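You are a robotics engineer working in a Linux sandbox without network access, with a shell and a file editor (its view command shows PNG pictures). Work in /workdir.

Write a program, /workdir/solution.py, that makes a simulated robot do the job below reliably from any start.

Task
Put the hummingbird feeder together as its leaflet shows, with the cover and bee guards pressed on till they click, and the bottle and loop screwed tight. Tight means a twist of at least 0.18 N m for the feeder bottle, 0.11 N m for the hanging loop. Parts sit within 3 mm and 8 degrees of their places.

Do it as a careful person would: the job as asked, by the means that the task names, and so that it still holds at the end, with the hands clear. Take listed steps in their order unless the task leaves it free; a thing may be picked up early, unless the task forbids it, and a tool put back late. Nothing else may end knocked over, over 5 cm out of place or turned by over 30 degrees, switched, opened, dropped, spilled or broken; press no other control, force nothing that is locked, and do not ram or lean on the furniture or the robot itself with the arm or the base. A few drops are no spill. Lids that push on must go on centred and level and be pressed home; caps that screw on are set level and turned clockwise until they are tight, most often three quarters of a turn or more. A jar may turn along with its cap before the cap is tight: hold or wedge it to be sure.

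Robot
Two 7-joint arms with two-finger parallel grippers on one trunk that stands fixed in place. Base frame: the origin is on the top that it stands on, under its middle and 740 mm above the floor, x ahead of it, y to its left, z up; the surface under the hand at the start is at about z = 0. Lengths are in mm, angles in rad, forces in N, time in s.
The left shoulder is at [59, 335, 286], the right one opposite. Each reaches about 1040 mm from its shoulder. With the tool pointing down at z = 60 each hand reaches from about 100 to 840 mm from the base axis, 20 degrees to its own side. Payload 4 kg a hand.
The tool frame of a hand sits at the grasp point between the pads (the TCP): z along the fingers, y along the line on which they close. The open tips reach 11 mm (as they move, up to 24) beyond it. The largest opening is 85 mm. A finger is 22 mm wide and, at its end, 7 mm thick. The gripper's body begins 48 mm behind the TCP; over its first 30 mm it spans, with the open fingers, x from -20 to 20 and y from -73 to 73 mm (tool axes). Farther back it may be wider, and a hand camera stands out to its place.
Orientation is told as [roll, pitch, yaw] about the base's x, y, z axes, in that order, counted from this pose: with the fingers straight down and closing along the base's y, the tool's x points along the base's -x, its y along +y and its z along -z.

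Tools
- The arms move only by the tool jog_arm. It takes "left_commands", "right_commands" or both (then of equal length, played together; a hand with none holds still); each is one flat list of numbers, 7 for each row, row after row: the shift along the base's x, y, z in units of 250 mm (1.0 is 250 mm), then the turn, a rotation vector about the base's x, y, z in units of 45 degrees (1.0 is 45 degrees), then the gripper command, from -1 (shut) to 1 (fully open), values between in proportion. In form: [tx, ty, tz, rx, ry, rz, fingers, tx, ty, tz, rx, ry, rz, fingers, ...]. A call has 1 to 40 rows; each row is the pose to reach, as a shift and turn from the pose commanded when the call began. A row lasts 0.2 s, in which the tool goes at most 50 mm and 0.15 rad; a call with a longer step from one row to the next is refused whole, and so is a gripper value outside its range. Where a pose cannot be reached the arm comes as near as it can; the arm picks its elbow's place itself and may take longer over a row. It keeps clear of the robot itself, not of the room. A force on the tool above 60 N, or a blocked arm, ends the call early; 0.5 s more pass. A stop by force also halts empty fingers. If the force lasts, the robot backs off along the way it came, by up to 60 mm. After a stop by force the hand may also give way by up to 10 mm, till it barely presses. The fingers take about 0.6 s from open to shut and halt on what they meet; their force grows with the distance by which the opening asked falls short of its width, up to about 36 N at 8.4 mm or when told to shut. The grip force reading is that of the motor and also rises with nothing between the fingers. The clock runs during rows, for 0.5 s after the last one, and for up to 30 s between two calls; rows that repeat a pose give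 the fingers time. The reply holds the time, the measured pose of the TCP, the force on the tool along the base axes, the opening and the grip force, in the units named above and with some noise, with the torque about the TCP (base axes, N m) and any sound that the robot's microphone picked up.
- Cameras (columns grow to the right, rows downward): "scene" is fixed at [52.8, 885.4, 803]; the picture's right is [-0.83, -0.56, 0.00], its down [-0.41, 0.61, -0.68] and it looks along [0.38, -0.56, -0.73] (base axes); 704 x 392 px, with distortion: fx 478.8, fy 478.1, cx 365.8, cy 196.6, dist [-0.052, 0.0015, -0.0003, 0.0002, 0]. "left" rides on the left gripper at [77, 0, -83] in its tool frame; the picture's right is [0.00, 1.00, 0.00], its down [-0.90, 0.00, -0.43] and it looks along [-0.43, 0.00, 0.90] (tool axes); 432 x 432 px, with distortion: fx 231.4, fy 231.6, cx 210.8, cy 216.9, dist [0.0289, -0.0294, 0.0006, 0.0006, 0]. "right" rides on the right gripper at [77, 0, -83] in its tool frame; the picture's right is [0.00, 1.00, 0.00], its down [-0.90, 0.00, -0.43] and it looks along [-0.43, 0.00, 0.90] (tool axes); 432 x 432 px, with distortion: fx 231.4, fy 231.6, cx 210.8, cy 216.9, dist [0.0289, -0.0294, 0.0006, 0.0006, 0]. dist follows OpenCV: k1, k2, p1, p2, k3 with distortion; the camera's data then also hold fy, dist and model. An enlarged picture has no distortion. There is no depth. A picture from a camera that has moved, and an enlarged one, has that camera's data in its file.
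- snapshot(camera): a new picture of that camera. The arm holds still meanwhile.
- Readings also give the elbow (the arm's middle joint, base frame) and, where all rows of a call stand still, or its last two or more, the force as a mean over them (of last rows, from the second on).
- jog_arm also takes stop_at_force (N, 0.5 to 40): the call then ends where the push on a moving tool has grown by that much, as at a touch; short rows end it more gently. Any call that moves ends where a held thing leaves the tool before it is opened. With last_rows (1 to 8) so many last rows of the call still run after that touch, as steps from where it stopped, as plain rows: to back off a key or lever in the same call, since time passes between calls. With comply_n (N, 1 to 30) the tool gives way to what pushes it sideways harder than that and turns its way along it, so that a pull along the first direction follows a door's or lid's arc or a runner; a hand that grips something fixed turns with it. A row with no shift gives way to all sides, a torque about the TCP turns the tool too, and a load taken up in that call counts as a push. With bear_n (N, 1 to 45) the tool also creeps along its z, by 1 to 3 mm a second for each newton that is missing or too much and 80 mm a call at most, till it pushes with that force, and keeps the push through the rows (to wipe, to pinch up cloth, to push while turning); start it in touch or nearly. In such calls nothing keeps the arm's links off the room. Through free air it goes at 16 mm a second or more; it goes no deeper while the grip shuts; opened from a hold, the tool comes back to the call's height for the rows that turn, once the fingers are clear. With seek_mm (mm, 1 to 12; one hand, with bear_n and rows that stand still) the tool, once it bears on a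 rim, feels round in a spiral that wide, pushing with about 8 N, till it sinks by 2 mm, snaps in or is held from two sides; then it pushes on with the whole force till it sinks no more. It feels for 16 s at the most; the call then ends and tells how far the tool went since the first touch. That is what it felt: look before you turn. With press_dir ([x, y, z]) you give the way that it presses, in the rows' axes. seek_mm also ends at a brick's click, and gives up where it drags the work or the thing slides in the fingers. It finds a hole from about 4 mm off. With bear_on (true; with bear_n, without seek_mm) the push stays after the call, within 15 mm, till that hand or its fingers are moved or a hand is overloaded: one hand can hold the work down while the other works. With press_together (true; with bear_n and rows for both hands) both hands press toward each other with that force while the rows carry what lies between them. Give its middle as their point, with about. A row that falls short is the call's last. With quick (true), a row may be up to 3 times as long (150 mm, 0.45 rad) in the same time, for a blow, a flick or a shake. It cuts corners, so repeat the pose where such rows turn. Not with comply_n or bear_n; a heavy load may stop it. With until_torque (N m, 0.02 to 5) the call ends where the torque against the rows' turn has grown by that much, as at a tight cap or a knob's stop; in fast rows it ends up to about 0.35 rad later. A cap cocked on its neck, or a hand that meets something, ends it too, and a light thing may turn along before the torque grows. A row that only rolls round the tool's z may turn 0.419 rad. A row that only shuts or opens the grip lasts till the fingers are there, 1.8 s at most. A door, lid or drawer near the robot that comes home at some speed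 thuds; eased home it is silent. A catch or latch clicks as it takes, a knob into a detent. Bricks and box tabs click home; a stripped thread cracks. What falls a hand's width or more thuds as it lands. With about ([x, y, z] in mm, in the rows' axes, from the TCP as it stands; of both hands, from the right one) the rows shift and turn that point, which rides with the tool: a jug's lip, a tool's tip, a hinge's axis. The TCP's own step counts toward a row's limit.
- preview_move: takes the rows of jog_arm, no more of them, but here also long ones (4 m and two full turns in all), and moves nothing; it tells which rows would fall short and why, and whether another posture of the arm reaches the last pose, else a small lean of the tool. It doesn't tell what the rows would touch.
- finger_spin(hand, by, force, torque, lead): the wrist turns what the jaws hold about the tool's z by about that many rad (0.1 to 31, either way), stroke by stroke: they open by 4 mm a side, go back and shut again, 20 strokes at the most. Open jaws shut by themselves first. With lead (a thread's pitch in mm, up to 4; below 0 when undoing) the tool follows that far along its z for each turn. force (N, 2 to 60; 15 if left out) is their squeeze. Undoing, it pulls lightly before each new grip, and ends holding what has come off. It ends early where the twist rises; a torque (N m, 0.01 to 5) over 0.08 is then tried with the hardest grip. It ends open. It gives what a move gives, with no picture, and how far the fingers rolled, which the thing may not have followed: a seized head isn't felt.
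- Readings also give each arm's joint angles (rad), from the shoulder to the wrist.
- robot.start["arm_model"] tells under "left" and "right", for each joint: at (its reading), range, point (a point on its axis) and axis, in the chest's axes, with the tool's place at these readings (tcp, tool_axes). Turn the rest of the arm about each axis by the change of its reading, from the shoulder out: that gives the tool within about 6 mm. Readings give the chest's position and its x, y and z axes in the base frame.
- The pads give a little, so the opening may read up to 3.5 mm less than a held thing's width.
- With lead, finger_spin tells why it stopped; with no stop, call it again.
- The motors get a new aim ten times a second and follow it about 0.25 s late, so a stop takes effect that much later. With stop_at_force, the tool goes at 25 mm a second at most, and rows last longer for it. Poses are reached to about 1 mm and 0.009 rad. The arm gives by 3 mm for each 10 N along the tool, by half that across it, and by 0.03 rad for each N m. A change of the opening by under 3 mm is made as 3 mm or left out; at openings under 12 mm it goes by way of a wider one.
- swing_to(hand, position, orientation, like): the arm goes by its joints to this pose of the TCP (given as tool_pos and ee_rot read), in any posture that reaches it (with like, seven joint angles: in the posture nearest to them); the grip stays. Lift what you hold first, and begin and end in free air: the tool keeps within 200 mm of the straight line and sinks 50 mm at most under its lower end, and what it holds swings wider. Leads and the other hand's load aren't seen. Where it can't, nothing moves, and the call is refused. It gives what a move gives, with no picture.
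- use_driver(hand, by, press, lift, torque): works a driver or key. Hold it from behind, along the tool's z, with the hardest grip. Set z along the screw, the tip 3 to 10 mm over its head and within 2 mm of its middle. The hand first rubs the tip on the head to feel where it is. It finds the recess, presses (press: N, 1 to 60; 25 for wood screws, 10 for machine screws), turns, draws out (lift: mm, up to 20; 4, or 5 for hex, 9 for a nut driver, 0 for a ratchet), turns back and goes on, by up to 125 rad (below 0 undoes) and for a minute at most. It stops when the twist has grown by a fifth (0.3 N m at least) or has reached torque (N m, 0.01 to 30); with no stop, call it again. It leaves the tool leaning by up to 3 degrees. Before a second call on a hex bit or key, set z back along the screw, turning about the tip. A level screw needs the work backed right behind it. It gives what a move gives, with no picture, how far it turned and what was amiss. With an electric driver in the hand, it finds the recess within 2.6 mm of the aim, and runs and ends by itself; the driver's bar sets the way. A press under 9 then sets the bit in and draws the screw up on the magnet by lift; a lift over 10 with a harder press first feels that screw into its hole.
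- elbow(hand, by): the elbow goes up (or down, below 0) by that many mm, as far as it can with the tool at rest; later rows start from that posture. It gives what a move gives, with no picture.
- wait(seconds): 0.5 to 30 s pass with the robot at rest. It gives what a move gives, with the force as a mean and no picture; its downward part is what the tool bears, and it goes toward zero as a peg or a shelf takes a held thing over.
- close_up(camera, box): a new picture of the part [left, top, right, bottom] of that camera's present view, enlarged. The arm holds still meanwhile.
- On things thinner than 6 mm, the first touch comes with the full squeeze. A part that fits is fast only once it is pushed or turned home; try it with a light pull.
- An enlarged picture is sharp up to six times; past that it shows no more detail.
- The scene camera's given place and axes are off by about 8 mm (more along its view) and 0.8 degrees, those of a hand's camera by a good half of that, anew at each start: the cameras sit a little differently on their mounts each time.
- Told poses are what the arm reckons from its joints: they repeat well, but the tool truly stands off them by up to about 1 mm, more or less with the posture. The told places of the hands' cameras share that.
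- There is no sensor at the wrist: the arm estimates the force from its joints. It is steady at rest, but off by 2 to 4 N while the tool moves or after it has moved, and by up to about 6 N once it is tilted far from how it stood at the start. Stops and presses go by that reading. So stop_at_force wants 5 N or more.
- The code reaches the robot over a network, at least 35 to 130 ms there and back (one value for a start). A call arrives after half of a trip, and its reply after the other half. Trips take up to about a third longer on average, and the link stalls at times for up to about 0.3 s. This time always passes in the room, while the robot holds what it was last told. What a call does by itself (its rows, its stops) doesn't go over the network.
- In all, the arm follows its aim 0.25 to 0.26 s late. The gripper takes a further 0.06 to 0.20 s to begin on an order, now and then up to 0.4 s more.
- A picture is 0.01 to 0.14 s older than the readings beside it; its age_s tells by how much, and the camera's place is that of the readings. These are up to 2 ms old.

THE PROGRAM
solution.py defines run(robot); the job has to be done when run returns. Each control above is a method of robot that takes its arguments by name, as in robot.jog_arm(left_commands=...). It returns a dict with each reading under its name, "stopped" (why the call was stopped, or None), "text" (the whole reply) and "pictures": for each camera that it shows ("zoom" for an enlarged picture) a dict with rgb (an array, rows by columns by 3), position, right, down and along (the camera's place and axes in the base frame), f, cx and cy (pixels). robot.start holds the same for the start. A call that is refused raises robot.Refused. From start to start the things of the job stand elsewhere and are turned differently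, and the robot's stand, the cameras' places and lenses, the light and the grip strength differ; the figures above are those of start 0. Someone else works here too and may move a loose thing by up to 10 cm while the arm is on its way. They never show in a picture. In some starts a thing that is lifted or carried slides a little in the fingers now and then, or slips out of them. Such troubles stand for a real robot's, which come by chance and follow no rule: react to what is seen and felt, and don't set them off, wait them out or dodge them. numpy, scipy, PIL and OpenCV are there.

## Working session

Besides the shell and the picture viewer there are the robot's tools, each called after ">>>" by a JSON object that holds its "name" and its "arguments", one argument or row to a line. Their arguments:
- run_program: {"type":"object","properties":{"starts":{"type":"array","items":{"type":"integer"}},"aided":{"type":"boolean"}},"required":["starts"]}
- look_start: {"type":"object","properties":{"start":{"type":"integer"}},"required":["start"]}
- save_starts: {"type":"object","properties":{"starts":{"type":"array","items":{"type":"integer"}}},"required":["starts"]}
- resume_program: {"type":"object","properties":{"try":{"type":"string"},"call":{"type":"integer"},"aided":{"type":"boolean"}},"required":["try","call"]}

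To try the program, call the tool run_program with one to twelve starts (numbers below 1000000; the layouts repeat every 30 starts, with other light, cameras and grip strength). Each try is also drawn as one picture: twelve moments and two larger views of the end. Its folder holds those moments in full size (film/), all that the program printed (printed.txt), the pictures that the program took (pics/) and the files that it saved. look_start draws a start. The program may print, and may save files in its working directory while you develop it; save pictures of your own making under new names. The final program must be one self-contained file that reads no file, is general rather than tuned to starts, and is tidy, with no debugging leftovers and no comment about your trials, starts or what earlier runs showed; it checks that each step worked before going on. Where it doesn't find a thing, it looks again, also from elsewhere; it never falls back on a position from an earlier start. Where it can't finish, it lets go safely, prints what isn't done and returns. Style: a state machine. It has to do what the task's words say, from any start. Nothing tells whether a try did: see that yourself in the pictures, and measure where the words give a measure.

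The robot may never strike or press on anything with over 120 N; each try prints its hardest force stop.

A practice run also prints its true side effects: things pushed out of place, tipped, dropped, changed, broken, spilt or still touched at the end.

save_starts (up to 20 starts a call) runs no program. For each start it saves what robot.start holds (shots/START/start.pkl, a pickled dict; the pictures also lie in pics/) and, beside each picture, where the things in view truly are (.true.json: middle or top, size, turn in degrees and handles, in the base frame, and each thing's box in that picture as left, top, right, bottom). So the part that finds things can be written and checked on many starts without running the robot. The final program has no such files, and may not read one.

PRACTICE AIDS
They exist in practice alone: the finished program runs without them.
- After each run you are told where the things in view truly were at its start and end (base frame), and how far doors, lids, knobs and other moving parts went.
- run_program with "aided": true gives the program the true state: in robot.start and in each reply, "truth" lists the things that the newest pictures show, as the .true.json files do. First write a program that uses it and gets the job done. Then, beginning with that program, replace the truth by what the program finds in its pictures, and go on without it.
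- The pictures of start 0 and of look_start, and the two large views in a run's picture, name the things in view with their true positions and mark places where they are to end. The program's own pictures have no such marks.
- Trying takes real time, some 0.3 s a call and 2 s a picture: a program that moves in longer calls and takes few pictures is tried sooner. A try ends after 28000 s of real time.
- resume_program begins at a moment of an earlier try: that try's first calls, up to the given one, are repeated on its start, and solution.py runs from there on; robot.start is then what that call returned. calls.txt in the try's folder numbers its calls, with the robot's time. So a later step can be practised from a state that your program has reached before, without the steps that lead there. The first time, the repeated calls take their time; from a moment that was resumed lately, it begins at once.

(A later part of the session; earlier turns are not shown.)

```bash
cd /workdir && cat src/j_job.py
```

```text
# --------------------------------------------------------------------------- the job

PARKING = tool_pose([250, -650, 430], -1.6)
NECK_GAP, NECK_TOP = 29.0, 50.0    # at this opening the fingertips stand on the rim of the cover's neck
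BRACE_OPENING = 26.0
MOST_TROUBLES, MOST_ROUNDS = 20, 70


class State(Enum):
    START = auto()
    SURVEY = auto()
    CALIBRATE = auto()
    CHOOSE = auto()
    CLEAR_WAY = auto()
    FETCH = auto()
    LAY_BASIN = auto()
    MOUNT = auto()
    PRESS = auto()
    SCREW = auto()
    TIGHTEN = auto()
    CONFIRM = auto()
    RECOVER = auto()
    FINISH = auto()
    DONE = auto()


def hops(step):
    """Level shifts to try: none at first, then rings round that."""
    rings = [circle(k * step, 0, 6 * k) @ turn_z(0.5 * k) for k in (1, 2)]
    return np.vstack([np.zeros(3), *rings])


def brace_pose(guard, bearing):
    """The tool pose that takes a mounted bee guard from outside, over the rim of its flower."""
    pose = tool_pose([0, 0, 0], bearing, math.radians(60))
    return pose.moved(guard + UP * 5.5 - 2.5 * heading(bearing) - pose.R @ [-10, 0, tip_reach(GUARD.width)])


class Job:
    """The state machine. Each state is a method that returns the next state."""

    def __init__(self, robot):
        self.link, self.bench = Link(robot), Bench()
        self.feeder = self.bench.feeder
        self.hand, self.helper = Hand(self.link, "left", self.bench), Hand(self.link, "right", self.bench)
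        self.eye = Eye(self.hand)
        self.part = None           # the loose part that is being worked on
        self.owed = None           # the state that the part last put on still has to go through
        self.brace = None          # the helper's way back while it holds the feeder
        self.pictures, self.surveys, self.calibrated = [], 0, False
        self.clicks = self.rounds = self.misses = 0
        self.troubles, self.lost = [], False

    def run(self):
        state = State.START
        while state is not State.DONE:
            try:
                state = getattr(self, state.name.lower())()
            except (Trouble, self.link.robot.Refused) as trouble:
                print(f"{state.name.lower()}: {trouble}")
                self.troubles.append(trouble)
                if state is State.FINISH:
                    break
                state = State.RECOVER if len(self.troubles) < MOST_TROUBLES else State.FINISH
        print("not done: " + ", ".join(self.undone()) if self.undone() else "the feeder is put together")

    def undone(self):
        missing = [kind.name for kind in KINDS if self.feeder.count(kind) < kind.count]
        return missing + ([f"{self.owed.name.lower()} the {self.feeder.places[-1][0].name}"] if self.owed else [])

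    # ---- states

    def start(self):
        """The helper goes out of the way, and as it goes maps the tall things on its side."""
        views = [View(picture, ORIGIN) for picture in self.helper.tour(HELPER_STATIONS)]
        self.bench.far_side = [points[(points[:, 1] < -100) & (points[:, 2] > 65)] for points in depth_clouds(views)]
        self.helper.travel(PARKING)
        return State.SURVEY

    def survey(self):
        self.pictures = self.eye.sweep(0.08 * wrap(self.surveys, 3))
        self.surveys += 1
        self.eye.study(self.pictures)
        self.lost = False
        if not self.feeder.places:
            self.bench.site = None
        return State.CHOOSE if self.calibrated else State.CALIBRATE

    def calibrate(self):
        def awkward(guard):
            room = distances([guard.frame.p], self.bench.columns()[self.bench.columns()[:, 3] > 45])[0]
            return abs(self.hand.polar(guard.frame)[0] - 400) + 2 * max(0, 130 - room)

        for guard in sorted(self.bench.loose(GUARD), key=awkward):
            if self.eye.calibrate(guard):
                self.calibrated, self.bench.parts = True, []
                self.eye.study(self.pictures)
                return State.CHOOSE
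        raise Lost("the camera could not be checked on a bee guard")

    def choose(self):
        """Picks what to do next, in the leaflet's order."""
        bench, self.rounds = self.bench, self.rounds + 1
        kind = next((kind for kind in KINDS if self.feeder.count(kind) < kind.count), None)
        if self.owed:
            return self.owed
        if kind is None or self.rounds > MOST_ROUNDS:
            return State.FINISH
        if not bench.loose(kind):
            self.misses += 1
            if self.misses % 3 != 2 or not bench.loose(BOTTLE) or bench.site is None:
                raise Lost(f"no {kind.name} is in sight")
            self.part = bench.loose(BOTTLE)[0]    # it may lie over a small part
            return State.CLEAR_WAY
        if bench.site is None:
            bench.choose_site(self.hand.shoulder, self.helper.shoulder)

        def handiest(parts):
            return min(parts, key=lambda part: (part.troubles, norm(part.frame.p - bench.site)))

        self.part = handiest(bench.loose(kind))
        if bench.in_the_way(self.part):
            self.part = handiest(bench.in_the_way(self.part))
            return State.CLEAR_WAY
        return State.FETCH

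    def clear_way(self):
        self.take(self.part)
        self.put_aside(stand=self.part.stands)
        return State.CHOOSE

    def fetch(self):
        """Takes the part. One that is not held as it has to go on is stood on the table and taken anew."""
        part, hand = self.part, self.hand
        self.take(part)
        if part.kind is BASIN:
            return State.LAY_BASIN
        if part.stands and (part.kind in (COVER, PERCH) or abs(hand.pose.lean) < 0.05):
            return State.MOUNT
        self.put_aside(stand=can_stand(hand.hold) or part.stands)
        return State.CHOOSE

    def lay_basin(self):
        self.put_down([(0, upright(self.bench.site, yaw)) for yaw in YAWS])
        self.bench.parts.remove(self.part)
        self.feeder.frame = self.part.frame
        self.feeder.places.append((BASIN, ORIGIN))
        self.owed = State.CONFIRM
        return self.owed

    def mount(self):
        """Looks at the feeder past the held part, then feels the part into its place."""
        hand, feeder, kind = self.hand, self.feeder, self.part.kind
        for _ in range(3):
            option = hand.reach(self.mountings(), self.bench.columns(self.part, feeder=False))
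            before = feeder.frame
            self.eye.locate_rod() if kind in (MOAT, LOOP) else self.eye.locate_feeder()
            if alike(before, feeder.frame, 10, 0.15):
                break
        place, turn = option.detail
        self.clicks = self.link.clicks
        self.insert(feeder.frame @ place @ upright([0, 0, 0], turn))
        if kind is COVER:
            feeder.frame = upright(hand.load.p * [1, 1, 0], hand.load.yaw)
        self.bench.parts.remove(self.part)
        feeder.places.append((kind, place))
        self.owed = State.SCREW if FITTINGS[kind].pitch else State.PRESS if kind in (COVER, GUARD) else State.CONFIRM
        if kind not in (GUARD, BOTTLE, LOOP):
            hand.let_go(hand.width + 7, 50)
        return self.owed

    def press(self):
        """Presses the cover or a guard till it clicks: in the grip if it is still held, else with the fingertips."""
        hand, (kind, place) = self.hand, self.feeder.places[-1]
        gap, top = (NECK_GAP, NECK_TOP) if kind is COVER else (0, GUARD.seat + GUARD.height)
        if not hand.held:
            option = self.hover(place, top + tip_reach(gap), gap)
            self.eye.locate_feeder()
            pose = tool_pose([*(self.feeder.frame @ place).p[:2], option.pose.p[2]], option.pose.yaw)
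            hand.go(pose.back(14))
            hand.feel(pose.back(-2))
        for push in (22, 34, 45, 45):
            if self.link.clicks == self.clicks:
                hand.bear(push)
        hand.let_go(kind.opening if hand.held else gap, 50)
        if self.link.clicks == self.clicks:
            raise Trouble(f"the {kind.name} has not clicked")
        print(f"the {kind.name} has clicked")
        self.owed = State.CONFIRM
        return self.owed

    def screw(self):
        """Runs the thread down, the feeder standing free, till the part sinks no more."""
        hand, kind = self.hand, self.feeder.places[-1][0]
        per_rad = FITTINGS[kind].pitch / TAU
        self.hold_top()
        self.feeder.turn_known = False
        for strokes in range(1, 12):
            if hand.stroke < 1:
                self.wind_back()
            hand.bear(8)
            height = hand.load.p[2]
            rest = (height - kind.seat + 0.25 * strokes) / per_rad
            angle = min(hand.stroke, max(0.3, rest))
            hand.roll(-angle, bear_n=8)
            stuck = height - hand.load.p[2] < 0.3 * angle * per_rad
            if angle > rest - 0.3 or stuck and height < kind.seat + 3:
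                break
        if hand.load.p[2] > kind.seat + 3:
            raise Trouble(f"the {kind.name} does not go down its thread")
        self.owed = State.TIGHTEN
        return self.owed

    def tighten(self):
        """Turns the part in small steps; the helper holds the feeder at a guard and feels the twist."""
        hand, kind = self.hand, self.feeder.places[-1][0]
        self.hold_top()
        clockwise = heading(self.hold_feeder() - PI / 2)

        def turn(angle, **options):
            hand.roll(angle, **options)
            return clockwise @ self.helper.read("mean force") * PORT_CIRCLE / 1000

        twists, wanted = [turn(0, bear_n=15)], FITTINGS[kind].torque
        while twists[-1] - min(twists[-16:]) < wanted and twists[-1] - min(twists) < wanted + 0.12:
            if hand.stroke < 0.15:
                raise Trouble(f"the {kind.name} is not tight yet")
            twists.append(turn(-0.065 if twists[-1] > min(twists[-16:]) + 0.04 else -0.11, bear_n=15))
        twist = twists[-1] - min(twists[-16:])
        hand.ease()
        for _ in range(5):
            if turn(0.07) < twists[-1] - 0.7 * twist:
                break
        print(f"the {kind.name} is tight at {twist:.2f} N m")
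        self.owed, self.feeder.turn_known = State.CONFIRM, False
        hand.let_go(kind.opening, 70)
        self.free_feeder()
        return self.owed

    def confirm(self):
        """Looks whether the part last put on sits at its place."""
        feeder, (kind, place) = self.feeder, self.feeder.places[-1]
        self.hover(place, kind.seat + kind.height + 25, max(self.hand.gap, 40))
        photo = self.eye.locate_feeder()
        self.owed = None
        if kind in (PERCH, FLOWER, MOAT) and not self.eye.sees_in_place(photo, kind, place):
            feeder.places.pop()
            raise Lost(f"the {kind.name} is not at its place")
        self.bench.site = feeder.frame.p
        print(f"the {kind.name} is in place")
        return State.CHOOSE

    def recover(self):
        """Makes safe; looks anew if a part is lost, or if even the sure things on the map bar the way."""
        trouble = self.troubles[-1]
        self.lost |= isinstance(trouble, Lost) or isinstance(trouble, Blocked) and not self.bench.forget_specks()
        if self.part:
            self.part.troubles += 1
            if self.lost and isinstance(trouble, Blocked) and not self.part.sure:
                self.bench.mistakes.append(self.part)
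        self.make_safe()
        return State.SURVEY if self.lost else State.CHOOSE

    def finish(self):
        self.make_safe()
        self.hand.rise(max(0.0, 320 - self.hand.pose.p[2]))
        return State.DONE

    # ---- what the states are made of

    def make_safe(self):
        """Lets go of the feeder, and lays down a loose part that is still held."""
        hand = self.hand
        if hand.held in self.bench.parts:
            with suppress(Blocked):
                self.put_aside(stand=hand.held.stands)
        if hand.held in self.bench.parts:
            with suppress(Blocked):
                self.put_down([(0, hand.held.frame)])
        if hand.held in self.bench.parts:
            hand.feel(hand.aim.moved(-UP * max(2.0, hand.load.p[2] - hand.held.frame.p[2])))
            self.lost = True
        if hand.held or hand.asked == 0:
            hand.let_go(hand.gap + 14, 70)
        self.free_feeder()

    def take(self, part):
        """Looks at the part from near by till the plan stands, then grips it."""
        hand, chosen = self.hand, None
        columns = self.bench.columns(part, feeder=part in self.bench.parts)
        for _ in range(5):
            from_above = part.kind in SMALL_KINDS and not part.stands    # its grasps give too flat a view
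            options = grasps(part) if chosen else lookouts(part) + ([] if from_above else grasps(part))
            for option in options if chosen and not from_above else []:
                option.cost += 2 * (not alike(option.pose, chosen.pose, 30, 0.2))
            option = hand.reach(options, columns)
            if chosen and (from_above or alike(option.pose, chosen.pose, 12, 0.2)):
                return hand.grip(part, option.pose, option.detail)
            chosen = option
            self.eye.locate(part)
        raise Trouble(f"no steady plan to take the {part.kind.name}")

    def put_down(self, frames):
        """Sets the held part on the table in the easiest of these frames (cost, frame)."""
        hand, part = self.hand, self.hand.held
        poses = [(cost, frame @ hand.hold.inverse(), frame) for cost, frame in frames]
        opening = max(part.opening, hand.width + 12)
        option = hand.reach([Option(cost, pose.moved(UP * 50), pose.moved(UP * 3), opening, frame)
                             for cost, pose, frame in poses])
        hand.go(option.pose.moved(UP * 19))
        hand.feel(option.pose.moved(-UP * 7), 6, 2)
        hand.check_hold()
        part.frame = Frame(np.r_[hand.load.p[:2], option.detail.p[2]], option.detail.R)
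        hand.let_go(opening, 45)

    def put_aside(self, stand):
        """Sets the held part on a free spot: upright, or lying so that it can be stood up from there."""
        hand, part, kind = self.hand, self.hand.held, self.hand.held.kind
        spots = self.bench.free_spots(hand.shoulder, part, kind.radius if stand else kind.height / 2)
        if stand:
            return self.put_down([(cost, upright(point, yaw)) for cost, point in spots for yaw in YAWS[::2]])
        (x, y, _), columns, frames = hand.hold.R[2], self.bench.columns(part), []
        rest = lying(kind, part.middle, 0, (-math.atan2(y, x), *kind.rests[0][1:])) if part.upside_down else part.frame
        for (cost, point), turn in itertools.product(spots[::5], YAWS[::2]):
            laid = Part(kind, turned(rest, turn, kind.height / 2).moved(point - part.middle * [1, 1, 0]))
            settled = Part(kind, lying(kind, point, laid.bearing, kind.rests[-1]))
            direct = [Option(cost, pose.back(60), pose, opening)
                      for cost, pose, opening, _ in lying_grasps(settled) if cost < DETOUR]
            frames.append((cost + min(DETOUR, hand.least_cost(direct, columns)), laid.frame))
        return self.put_down(frames)

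    def mountings(self):
        """Options to put the held part on, each with its place on the feeder and its turn there."""
        hand, feeder, kind = self.hand, self.feeder, self.part.kind
        fitting, tool, options = FITTINGS[kind], hand.hold.inverse(), []
        above = max(part.columns()[:, 3].max() for part in feeder.parts()) + (45 if kind is COVER else 16) - kind.seat
        for place in feeder.open_places(kind):
            if kind is PERCH:
                turns = np.arange(4) * PI / 2
            elif kind.count > 1:
                turns = math.atan2(place.p[1], place.p[0]) - tool.yaw + np.array([0, PI])
            else:
                turns = YAWS
            for turn in turns:
                pose = feeder.frame @ place @ upright([0, 0, 0], turn) @ tool
                near = pose.moved(UP * above + fitting.aside * heading(pose.yaw))
                cost = abs(hand.polar(pose)[3] - FIRST_TWIST + 0.2) if fitting.pitch else 0
                options.append(Option(cost, near, pose, kind.opening, (place, turn)))
        return options

    def insert(self, seat):
        """Lowers the held part toward its seat; where it lands on a rim, tries again a little to each side."""
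        hand, kind = self.hand, self.part.kind
        fitting = FITTINGS[kind]

        def pose(height, shift):
            return seat.moved(UP * (height - kind.seat) + shift) @ hand.hold.inverse()

        way = [pose(hand.load.p[2], 0)] * 2
        for shift in hops(fitting.hop):
            way = line(hand.aim, way[0]) + line(way[0], pose(fitting.rim + 4, shift))
            hand.follow(way + way[-1:])
            hand.feel(pose(fitting.goal, shift), 6, 1.5)
            hand.check_hold()
            if hand.load.p[2] < fitting.caught:
                return
            way = [Frame(np.r_[hand.aim.p[:2], hand.pose.p[2] + 3], hand.aim.R)]
        hand.rise(25)
        raise Trouble(f"the {kind.name} does not go into its place")

    def hover(self, place, height, gap):
        """Goes with the fingers straight down over a place on the feeder, from where the TCP can sink to the height."""
        point = np.r_[(self.feeder.frame @ place).p[:2], height]
        poses = [tool_pose(point, yaw) for yaw in [self.hand.aim.yaw, *YAWS]]
        options = [Option(0.5 * abs(wrap(pose.yaw - poses[0].yaw)), pose.back(35), pose, gap) for pose in poses]
        return self.hand.reach(options, self.bench.columns(feeder=False))

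    def hold_top(self):
        """Takes the bottle or loop on the feeder again, if the hand has let go of it."""
        if not self.hand.held:
            self.take(self.feeder.parts()[-1])

    def wind_back(self):
        """Takes the part anew with the wrist turned back; the loop's ring allows only half turns."""
        angle, period = FIRST_TWIST - self.hand.polar_now()[3], self.hand.held.kind.period
        angle = angle // period * period if period else angle
        if angle > 0.3:
            self.hand.regrip(angle)

    def hold_feeder(self):
        """The helper takes a bee guard, which is first turned its way; tells the guard's bearing."""
        hand, helper, feeder = self.hand, self.helper, self.feeder
        columns, spins = self.bench.columns(feeder=False), np.arange(12) * PI / 24
        for attempt in range(6):
            if hand.stroke < 2.8:
                self.wind_back()
            feeder.frame, feeder.turn_known = upright(hand.load.p * [1, 1, 0], feeder.frame.yaw), False
            self.eye.locate_feeder()
            other_arm = [[*feeder.frame.p[:2], 100, 700]]
            costs = {spin: helper.least_cost(self.braces(spin), columns) + (0.7 + attempt) * (spin > 0) + 0.2 * spin
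                     for spin in spins}
            spin = next((spin for spin in sorted(spins, key=costs.get)
                         if helper.plan(self.braces(spin), columns, other_arm)), None)
            if spin is None:
                break
            if spin == 0:
                option = helper.reach(self.braces(0), columns, other_arm)
                self.brace = option.near
                helper.close_at(option.pose, GUARD.gaps, GUARD.name)
                return option.detail
            hand.roll(-spin, bear_n=8)
        raise Blocked("the right hand cannot get at the feeder")

    def braces(self, spin):
        """The helper's options to take a guard once the feeder has turned clockwise by spin."""
        frame, options = self.feeder.frame, []
        for bearing in frame.yaw - spin + np.arange(4) * PI / 2:
            pose = brace_pose(frame.p + PORT_CIRCLE * heading(bearing) + UP * GUARD.seat, bearing)
            crowding = max(0.0, -math.cos(bearing - self.hand.polar(frame)[1]))
            options.append(Option(3 * crowding, pose.back(110), pose, BRACE_OPENING, bearing))
        return options

    def free_feeder(self):
        if self.brace:
            self.helper.fingers(BRACE_OPENING)
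            self.helper.go(self.brace)
            self.brace = None
            self.helper.travel(PARKING)


def run(robot):
    Job(robot).run()
```

```bash
cd /workdir && cat src/b_arm.py src/e_overview.py
```

```text
# --------------------------------------------------------------------------- the arm

UPPER_ARM, FOREARM, WRIST_TO_TCP = 421.0, 314.0, 310.0
FOREARM_ROLL, WRIST_BEND, TOOL_ROLL = 4, 5, 6    # their places among the joint angles
FULL_OPENING = 85.0
ROW_SHIFT, ROW_TURN, MAX_ROWS = 45.0, 0.14, 40
CAMERA_MOUNT = Frame(np.array([76.9, 0.0, -82.7]),
                     np.array([[0.0, -0.9028, -0.4300], [1.0, 0.0, 0.0], [0.0, -0.4300, 0.9028]]))


def tip_reach(gap):
    """How far the fingertips stand beyond the TCP at this opening."""
    return math.sqrt(57.14 ** 2 - (gap / 2 - 4.9) ** 2) - 32.65


@functools.lru_cache
def hand_balls(gap):
    """Balls (x, y, z, radius) in the tool frame that cover the hand."""
    tip, half = tip_reach(gap), gap / 2
    balls = [(0, 0, -70, 23), (-46, 0, -92, 20), (82, 0, -94, 21), (55, 0, -110, 12),
             (55, -28, -140, 22), (55, 28, -140, 22)]
    balls += [(0, 0, -z, 43 if z < 220 else 52) for z in range(112, 330, 35)]
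    for side in (-1, 1):
        balls += [(x, side * (half + 4), tip - 4, 4) for x in (-7, 0, 7)]
        balls += [(x, side * (half + 5), tip - z, 6) for x in (-5.5, 5.5) for z in (12, 22, 31)]
        balls += [(0, side * (half + 15), tip - 46, 17), (0, side * (0.6 * half + 32), tip / 2 - 58, 19),
                  (0, side * (0.2 * half + 46), -76, 19), (0, side * (0.5 * half + 10), tip / 2 - 52, 18)]
    return np.array(balls, float)


def hand_pieces(gap):
    """Convex pieces in the tool frame that cover what the hand's camera sees of the hand."""
    tip, half = tip_reach(gap), gap / 2

    def block(*levels):
        return np.array([(x, y, z) for wide, inner, outer, z in levels for x in (-wide, wide) for y in (inner, outer)])

    finger = [block((12, half - 0.5, half + 8.5, tip + 1), (12, half - 0.5, half + 11, tip - 38)),
              block((15, half - 1, half + 20, tip - 34), (21, 0.3 * half - 3, 0.4 * half + 58, -62))]
    return [piece * [1, side, 1] for piece in finger for side in (-1, 1)] + [block((22, -45, 45, -47), (40, -45, 45, -75))]


def line(start, goal, step=ROW_SHIFT, turn_step=ROW_TURN):
    """Poses on the straight way from start (left out) to goal."""
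    shift, turn = goal.p - start.p, rotation_vector(goal.R @ start.R.T)
    n = max(1, math.ceil(max(norm(shift) / step, norm(turn) / turn_step)))
    return [Frame(start.p + shift * k / n, rotation(turn * k / n) @ start.R) for k in range(1, n + 1)]


def told_camera(picture):
    return Frame(np.array(picture["position"], float), np.c_[picture["right"], picture["down"], picture["along"]])


class Link:
    """The robot, its latest readings and the number of clicks heard so far."""

    def __init__(self, robot):
        self.robot, self.reply, self.clicks = robot, robot.start, 0

    def act(self, control, **arguments):
        self.reply = getattr(self.robot, control)(**arguments)
        self.clicks += any(text.startswith("heard") and ("snap" in text or "click" in text)
                           for text in self.reply["text"].splitlines())


class Arm:
    """One arm: readings, rows of motion and what it can reach."""

    def __init__(self, link, side):
        start = link.robot.start
        self.link, self.side, self.asked = link, side, FULL_OPENING
        joints = start["arm_model"][side]["point"]
        self.shoulder = np.array([*joints[0][:2], joints[1][2]]) + start["chest position"]
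        self.offsets, self.offset = [], np.zeros(3)
        self.aim = self.pose

    def read(self, name):
        return self.link.reply[f"{self.side}_{name}"]

    @property
    def pose(self):
        turn = Rotation.from_euler("xyz", self.read("ee_rot")).as_matrix()
        return Frame(self.offset + self.read("tool_pos"), turn @ FINGERS_DOWN)

    @property
    def gap(self):
        return self.read("finger_gap")

    def picture(self, box=None):
        """A picture from this hand's camera. Its told place also shows the offset of the pose readings."""
        robot = self.link.robot
        picture = (robot.close_up(camera=self.side, box=box)["pictures"]["zoom"] if box
                   else robot.snapshot(camera=self.side)["pictures"][self.side])
        self.offsets.append((told_camera(picture) @ CAMERA_MOUNT.inverse()).p - self.read("tool_pos"))
        change = np.median(self.offsets, 0) - self.offset
        self.offset, self.aim = self.offset + change, self.aim.moved(change)
        return picture

    def rows(self, path):
        grip = min(1.0, max(-1.0, 2 * self.asked / FULL_OPENING - 1))
        flat, last = [], np.zeros(3)
        for pose in path:
            turn = rotation_vector(pose.R @ self.aim.R.T)
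            last = turn * (1 - TAU / norm(turn)) if norm(turn - last) > PI else turn
            flat += [*((pose.p - self.aim.p) / 250), *(last / (PI / 4)), grip]
        return {f"{self.side}_commands": [float(v) for v in flat]}

    def reckon(self, goal):
        """Rows count from the commanded pose. Small misses are mostly scatter; large ones show where it lies."""
        pose = self.pose
        shift, turn = pose.p - goal.p, rotation_vector(pose.R @ goal.R.T)
        self.aim = Frame(goal.p + shift * np.where(np.abs(shift) > 0.9, 1.0, 0.25),
                         rotation(turn * np.where(np.abs(turn) > 0.009, 1.0, 0.25)) @ goal.R)
        return norm(shift)

    def follow(self, path, **options):
        """Runs the poses as rows; tells why the robot stopped early, or None."""
        for first in range(0, len(path), MAX_ROWS):
            part = path[first:first + MAX_ROWS]
            self.link.act("jog_arm", **self.rows(part), **options)
            miss = self.reckon(part[-1])
            if self.link.reply["stopped"] or miss > 25:
                return self.link.reply["stopped"] or "fell short"
        return None

    def go(self, goal):
        return self.follow(line(self.aim, goal) + [goal])

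    def feel(self, goal, force=7.0, step=3.0):
        """Goes slowly toward the goal; tells whether it was stopped on the way."""
        return self.follow(line(self.aim, goal, step), stop_at_force=force) is not None

    def rise(self, by):
        return self.go(self.aim.moved(UP * by))

    def fingers(self, gap):
        self.asked = gap
        self.follow([self.aim] * 3)
        return self.gap

    def reaches(self, path):
        """Asks the robot whether it can follow the path."""
        stride = math.ceil(len(path) / MAX_ROWS)
        return "short" not in self.link.robot.preview_move(**self.rows(path[::-1][::stride][::-1]))["text"]

    def raise_elbow(self):
        """Turns the elbow back up when it has drifted to a side."""
        wrist = self.pose.back(WRIST_TO_TCP).p - self.shoulder
        side = np.cross(UP, wrist)
        if abs((self.read("elbow") - self.shoulder) @ side) > 130 * norm(side):
            self.link.act("elbow", hand=self.side, by=300)
            self.reckon(self.aim)

    def climb(self, z, distance):
        """Goes up to that height, and there to that distance from the shoulder with the fingers straight down."""
        start = self.polar_now()
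        self.follow(self.arc([start, np.r_[start[:2], max(start[2], min(z, start[2] + 120)), start[3:]],
                              np.array([min(start[0], distance), start[1], z, start[3], 0.0])]))

    def turn_joint(self, joint, to):
        """Turns one joint of the wrist alone, to that reading."""
        start, joints = self.aim, self.read("joint angles")
        wrist, z = start.back(WRIST_TO_TCP).p, start.R[:, 2]
        forearm = wrist - self.read("elbow")
        axis = {FOREARM_ROLL: forearm, WRIST_BEND: np.cross(forearm, z) * joints[WRIST_BEND], TOOL_ROLL: z}[joint]
        turn = axis * (to - joints[joint]) / norm(axis)
        shares = np.linspace(0, 1, 2 + int(norm(turn) / ROW_TURN))
        self.follow([Frame(wrist, rotation(turn * share) @ start.R).back(-WRIST_TO_TCP) for share in [*shares[1:], 1]])

    def unflip(self):
        """Steep leans can leave the wrist flipped over, which costs it its roll. Turns it back, high in the air."""
        joints = self.read("joint angles")
        if joints[WRIST_BEND] > 0 or abs(joints[FOREARM_ROLL]) < PI / 2:
            return
        self.climb(420, 380)
        easy = self.from_polar([*self.polar_now()[:3], -PI, 0])
        for joint, to in (WRIST_BEND, -0.6), (TOOL_ROLL, 0), (FOREARM_ROLL, 0), (WRIST_BEND, 1.2):
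            self.turn_joint(joint, to)
        self.go(easy)

    def tour(self, stations):
        """A wide picture from each of these polar poses."""
        pictures, self.asked = [], FULL_OPENING
        self.climb(stations[0][2], 540)
        for station in stations:
            self.unflip()
            self.follow(self.arc([self.polar_now(), np.array(station)]))
            self.raise_elbow()
            pictures.append(self.picture())
        return pictures

    def polar(self, pose):
        """Distance and bearing from the shoulder, height, yaw against that bearing, lean."""
        x, y, _ = pose.p - self.shoulder
        bearing = math.atan2(y, x)
        return np.array([math.hypot(x, y), bearing, pose.p[2], (pose.yaw - bearing) % TAU - TAU, pose.lean])

    def polar_now(self):
        """The present polar pose, its yaw on the side of the wrist's dead zone that the wrist is on."""
        now, roll = self.polar(self.aim), self.read("joint angles")[TOOL_ROLL] * np.sign(self.shoulder[1])
        if roll < -1.0 and now[3] < -1.5 * PI:
            now[3] += TAU
        if roll > 1.0 and now[3] > -0.5 * PI:
            now[3] -= TAU
        return now

    def from_polar(self, polar):
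        distance, bearing, z, twist, lean = polar
        x, y, _ = self.shoulder + distance * heading(bearing)
        return tool_pose([x, y, z], bearing + twist, lean)

    def arc(self, corners, step=ROW_SHIFT):
        """A path round the shoulder through polar poses, with a halt at each."""
        path = []
        for a, b in zip(corners, corners[1:]):
            d = np.abs(b - a)
            length = math.hypot(d[0], d[1] * max(a[0], b[0]), d[2])
            turn = math.hypot(b[1] + b[3] - a[1] - a[3], d[4])
            if length > 0.5 or turn > 0.005:
                n = math.ceil(max(length / step, turn / ROW_TURN))
                path += [self.from_polar(a + (b - a) * k / n) for k in [*range(1, n + 1), n]]
        return path or [self.from_polar(corners[-1])]

    def strain(self, pose):
        """0 for an easy pose, more toward the joints' ends, infinite out of reach."""
        wrist = pose.back(WRIST_TO_TCP).p - self.shoulder
        span = norm(wrist)
        if not 252 < span < 722:
            return math.inf
        bearing = math.atan2(wrist[1], wrist[0])
        rise = math.asin(wrist[2] / span) + math.acos(
            (UPPER_ARM ** 2 + span ** 2 - FOREARM ** 2) / (2 * UPPER_ARM * span))
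        forearm = (wrist - UPPER_ARM * (math.cos(rise) * heading(bearing) + math.sin(rise) * UP)) / FOREARM
        bend = math.acos(min(1.0, forearm @ pose.R[:, 2]))
        side = heading(bearing + PI / 2)
        hinge = np.cross(forearm, pose.R[:, 2]) + 0.1 * side
        hinge /= norm(hinge)
        swing = math.acos(np.clip(hinge @ side, -1, 1))
        roll = math.acos(np.clip(-hinge @ pose.R[:, 1], -1, 1))
        twist = abs(self.polar(pose)[3] + PI)
        if bend > 1.95:
            return math.inf
        over = [(285 - span) / 40, (span - 680) / 40, (bend - 1.6) / 0.3, (swing - 1.3) / 0.8,
                (roll - 2.4) / 0.5, (twist - 2.4) / 0.6]
        return sum(max(0.0, v) ** 2 for v in over)


# --------------------------------------------------------------------------- finding things from above

CELL = 2.0


def stencils(kind):
    """The ways in which a kind shows from above: whether it lies, the level, the colour and weighted zones."""
    def ring(low, high, x0=0.0):
        return lambda x, y: (np.hypot(x - x0, y) >= low) & (np.hypot(x - x0, y) <= high)

    def box(low, high, half):
        return lambda x, y: (x >= low) & (x <= high) & (np.abs(y) <= half)

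    return {
        BASIN: [(False, 22, "red", [(1, ring(40, 52)), (-1, ring(63, 69))])],
        COVER: [(False, 11, "red", [(1, ring(44, 56)), (-1, ring(66, 72))])],
        PERCH: [(False, 4, "green", [(1.5, ring(70, 74)), (-0.75, ring(58, 64)), (-0.75, ring(80, 86))])],
        FLOWER: [(False, 8, "white", [(1, ring(6.5, 12)), (-0.2, ring(0, 2.5)), (-1, ring(19, 25))])],
        GUARD: [(False, 8, "yellow", [(1, ring(0, 5.5)), (-2, ring(14, 20))])],
        MOAT: [(False, 16, "blue", [(1, ring(0, 23)), (-1, ring(36, 42))])],
        BOTTLE: [(True, 28, "red", [(0.5, box(-69, -56, 21)), (0.5, box(41, 44, 17)), (-1, box(-36, 22, 22)),
                                    (-0.2, box(56, 66, 20))]),
                 (False, 110, "red", [(1.2, ring(10, 20)), (-1.5, ring(28, 34))])],
        LOOP: [(True, 10, "black", [(0.6, box(-20, -6, 8)), (0.6, ring(9, 13, 7.5)), (-1, ring(27, 32))]),
               (False, 12, "black", [(0.7, ring(0, 8)), (-1.5, ring(20, 26))])],
    }[kind]


def depth_in(mask):
    """How far each cell lies inside a mask."""
    return ndimage.distance_transform_edt(mask) * CELL


class Overview:
    """Wide pictures laid onto the table top, where stencils find the parts."""

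    def __init__(self, views, gains, low, high, room):
        self.low, self.size = np.array(low, float), np.ceil(np.subtract(high, low) / CELL).astype(int)
        self.views = []
        for view in views:
            maps = colour_maps(view, gains, view.f / view.camera.p[2])
            maps["value"] = view.rgb.max(2).astype(np.float32)
            hidden = view.behind_hand(3)
            for x, y, radius, top in room:
                ends = np.array([[x, y, 0], [x, y, top]])
                if (ends[1] - view.camera.p) @ view.camera.R[:, 2] > 20:
                    a, b = np.clip(view.project(ends), -3000, 3000).astype(int)
                    cv2.line(hidden.view(np.uint8), a, b, 1, max(1, round(2 * radius * view.f / norm(ends[1] - view.camera.p))))
            self.views.append((view, maps, (~hidden).astype(np.float32)))

    def layer(self, colour, z):
        """The mean of a colour map over the views, and which cells any of them shows."""
        total = weight = 0
        to_mm = np.array([[CELL, 0, self.low[0]], [0, CELL, self.low[1]], [0, 0, 1]])
        x, y = np.meshgrid(*(self.low[k] + CELL * np.arange(self.size[k], dtype=np.float32) for k in (0, 1)))
        for view, maps, shown in self.views:
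            value, seen = (cv2.warpPerspective(image, view.level_map(z) @ to_mm, self.size,
                                               flags=cv2.INTER_LINEAR | cv2.WARP_INVERSE_MAP)
                           for image in (maps[colour], shown))
            slant = np.hypot(x - view.camera.p[0], y - view.camera.p[1]) / (view.camera.p[2] - z)
            seen = seen * (slant < 1.25) / (0.3 + slant ** 2) ** 2
            total, weight = total + value * seen, weight + seen
        return (total / (weight + 1e-6)).astype(np.float32), (weight > 0.05).astype(np.float32)

    def mean_round(self, layer, point, low, high):
        values, seen = layer
        spots = np.vstack([circle(r, 0, 16)[:, :2] for r in np.linspace(low, high, 3)]) + point[:2]
        cells = (spots - self.low) / CELL
        shown = np.nan_to_num(sample(seen, cells))
        return np.nansum(sample(values, cells) * shown) / (shown.sum() + 1e-6)

    def table_margins(self, parts):
        """For each cell, how far the bare table reaches round it once the parts are away."""
        (grey, seen), (value, _) = self.layer("grey", 0), self.layer("value", 0)
        bare = (grey > 0.6) & (seen > 0)
        bare = (bare & (np.abs(np.log((value + 1) / np.median(value[bare]))) < 0.55)).astype(np.uint8)
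        closed = (depth_in(depth_in(np.pad(1 - bare, 70, constant_values=1)) < 130) > 128)[70:-70, 70:-70]
        for x, y, radius, top in np.vstack([part.columns() for part in parts]):
            cell = np.round((np.array([x, y]) - self.low) / CELL).astype(int)
            cv2.circle(bare, cell, round((radius + 8 + 0.5 * top) / CELL), 1, -1)
        return depth_in(cv2.morphologyEx(bare * closed, cv2.MORPH_CLOSE, np.ones((3, 3), np.uint8)))

    def match(self, layer, zones, bearing):
        """For each cell, how well the zones of a stencil, turned to the bearing, match a layer there."""
        (values, seen), score = layer, 0
        x, y = np.meshgrid(*[np.arange(-44, 45) * CELL] * 2)
        c, s = math.cos(bearing), math.sin(bearing)
        for weight, zone in zones:
            kernel = zone(c * x + s * y, c * y - s * x).astype(np.float32)
            edge = min(np.nonzero(kernel + kernel.T + kernel[::-1] + kernel.T[::-1])[0])
            kernel = kernel[edge:89 - edge, edge:89 - edge] / kernel.sum()
            total, share = (cv2.filter2D(image, -1, kernel, borderType=cv2.BORDER_CONSTANT)
                            for image in (values * seen, seen))
            score = score + weight * total / np.maximum(share, 0.6)
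        return score

    def likeness_to_loop(self, layer, point):
        """How closely the brightness round a point follows the outline of a lying loop."""
        patch = np.log(cv2.getRectSubPix(layer[0], (37, 37), (point - self.low) / CELL) + 1)
        x, y = np.meshgrid(*[np.arange(-14, 15) * CELL] * 2)
        best = 0.0
        for c, s, _ in circle(1, 0, 30):
            along, across = c * x + s * y, c * y - s * x
            radius = np.hypot(along - 7, across)
            dark = np.maximum((np.abs(along + 12.5) < 8.5) & (np.abs(across) < 10), (radius < 14) * np.where(radius < 8, 0.6, 1))
            template = cv2.GaussianBlur(-dark.astype(np.float32), (0, 0), 1)
            best = max(best, cv2.matchTemplate(patch, template, cv2.TM_CCOEFF_NORMED).max())
        return best

    def find(self, kind, raised=0.0, least=0.45):
        """Likely parts of a kind, the best first."""
        found, grey, value = [], self.layer("grey", 0), self.layer("value", 10 if kind is LOOP else raised + 24)
        for lies, z, colour, zones in stencils(kind):
            layer, bearings = self.layer(colour, raised + z), np.arange(30 if lies else 1) * TAU / 30
            scores = np.array([self.match(layer, zones, bearing) for bearing in bearings])
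            best = scores.max(0)
            for _ in range(12):
                row, col = np.unravel_index(best.argmax(), best.shape)
                middle, score = self.low + CELL * np.array([col, row]), float(best[row, col])
                cv2.circle(best, (int(col), int(row)), round((kind.radius + 8) / CELL), 0, -1)
                reach = max(kind.radius, kind.height / 2)
                score *= ramp(self.mean_round(grey, middle, reach + 10, reach + 22), 0.2, 0.6)
                if kind in (BASIN, COVER):
                    dark = self.mean_round(value, middle, 0, 9) / (self.mean_round(value, middle, 22, 40) + 1)
                    score *= ramp(dark, 0.9, 0.7) if kind is COVER else ramp(dark, 0.7, 0.9)
                if kind is LOOP and lies:    # the dark insides of other things are as black
                    score *= 2 * ramp(self.likeness_to_loop(value, middle), 0.76, 0.9)
                frame = lying(kind, middle, bearings[scores[:, row, col].argmax()]) if lies else upright([*middle, 0])
                found.append((score, Part(kind, frame)))
        return [part for score, part in sorted(found, key=lambda hit: -hit[0]) if score > least]


def stereo_points(view, others):
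    """Points on edges that the view and its neighbours agree about, by a sweep of levels."""
    def grey(v):
        return cv2.GaussianBlur(v.rgb.astype(np.float32) @ np.float32([0.2, 0.4, 0.4]), (0, 0), 0.7)

    def mean(image):
        return cv2.blur(image, (7, 7))

    own, size = grey(view), view.rgb.shape[1::-1]
    own_mean = mean(own)
    spread = np.sqrt(np.maximum(mean(own * own) - own_mean ** 2, 0))
    hand = view.behind_hand(6)
    images = [grey(other) for other in others]
    for image in images:
        image[hand] = 0
    levels = view.camera.p[2] - 1 / np.linspace(1 / 1300, 1 / 140, 170)
    match = np.empty((len(levels), *own.shape), np.float32)
    for k, z in enumerate(levels):
        both = []
        for other, image in zip(others, images):
            seen = cv2.warpPerspective(image, other.level_map(z) @ np.linalg.inv(view.level_map(z)), size,
                                       flags=cv2.INTER_LINEAR | cv2.WARP_INVERSE_MAP)
            seen_mean = mean(seen)
            both.append(2 * (mean(own * seen) - own_mean * seen_mean)
                        / (spread ** 2 + mean(seen * seen) - seen_mean ** 2 + 2))
        match[k] = np.min(both, 0)
    edge = np.abs(own - own_mean) > 2.5
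    rows, cols = np.nonzero((match.max(0) > 0.72) & (spread > 4) & edge & ~hand)
    curves = match[:, rows, cols]
    peak = curves.argmax(0)
    rival = np.where(np.abs(np.arange(len(levels))[:, None] - peak) > 4, curves, 0).max(0)
    sure = rival < curves.max(0) - 0.15
    return view.on_level(np.c_[cols, rows][sure], levels[peak[sure]])


def depth_clouds(views):
    """The points in depth of each view of a row, save the two at its ends."""
    return [stereo_points(view, [before, after]) for before, view, after in zip(views, views[1:], views[2:])]


def room_columns(clouds, parts, least=1):
    """Upright columns (x, y, radius, top) for what is no part, and somewhere at least that many cells thick."""
    cell, low, shape = 8.0, np.array([-150.0, -650.0, 0.0]), (130, 190, 44)
    own = np.vstack([NO_COLUMNS] + [part.columns() for part in parts])
    votes, hits = np.zeros(shape, np.int8), np.zeros(shape, bool)
    for points in clouds:
        apart = np.hypot(points[:, :1] - own[:, 0], points[:, 1:2] - own[:, 1]) - own[:, 2]
        points = points[~((apart < 13) & (points[:, 2:] < own[:, 3] + 25)).any(1) & (points[:, 2] > 7)]
        index = np.floor((points - low) / cell).astype(int)
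        counts = np.zeros(shape, np.float32)
        np.add.at(counts, tuple(index[np.all((index >= 0) & (index < shape), 1)].T), 1)
        hits |= counts > 0
        votes += ndimage.uniform_filter(counts, 3) * 27 > 2.5
    tops = (hits & (votes >= 2)) * (np.arange(shape[2]) + 1) * cell
    tops = ndimage.grey_closing(tops.max(2), size=(5, 5))
    thick = ndimage.grey_opening(tops, least) > 0
    i, j = np.nonzero(ndimage.binary_propagation(thick, mask=thick | (tops > 2 * cell)))
    return np.c_[low[0] + (i + 0.5) * cell, low[1] + (j + 0.5) * cell, np.full(len(i), cell / 2), tops[i, j]]
```

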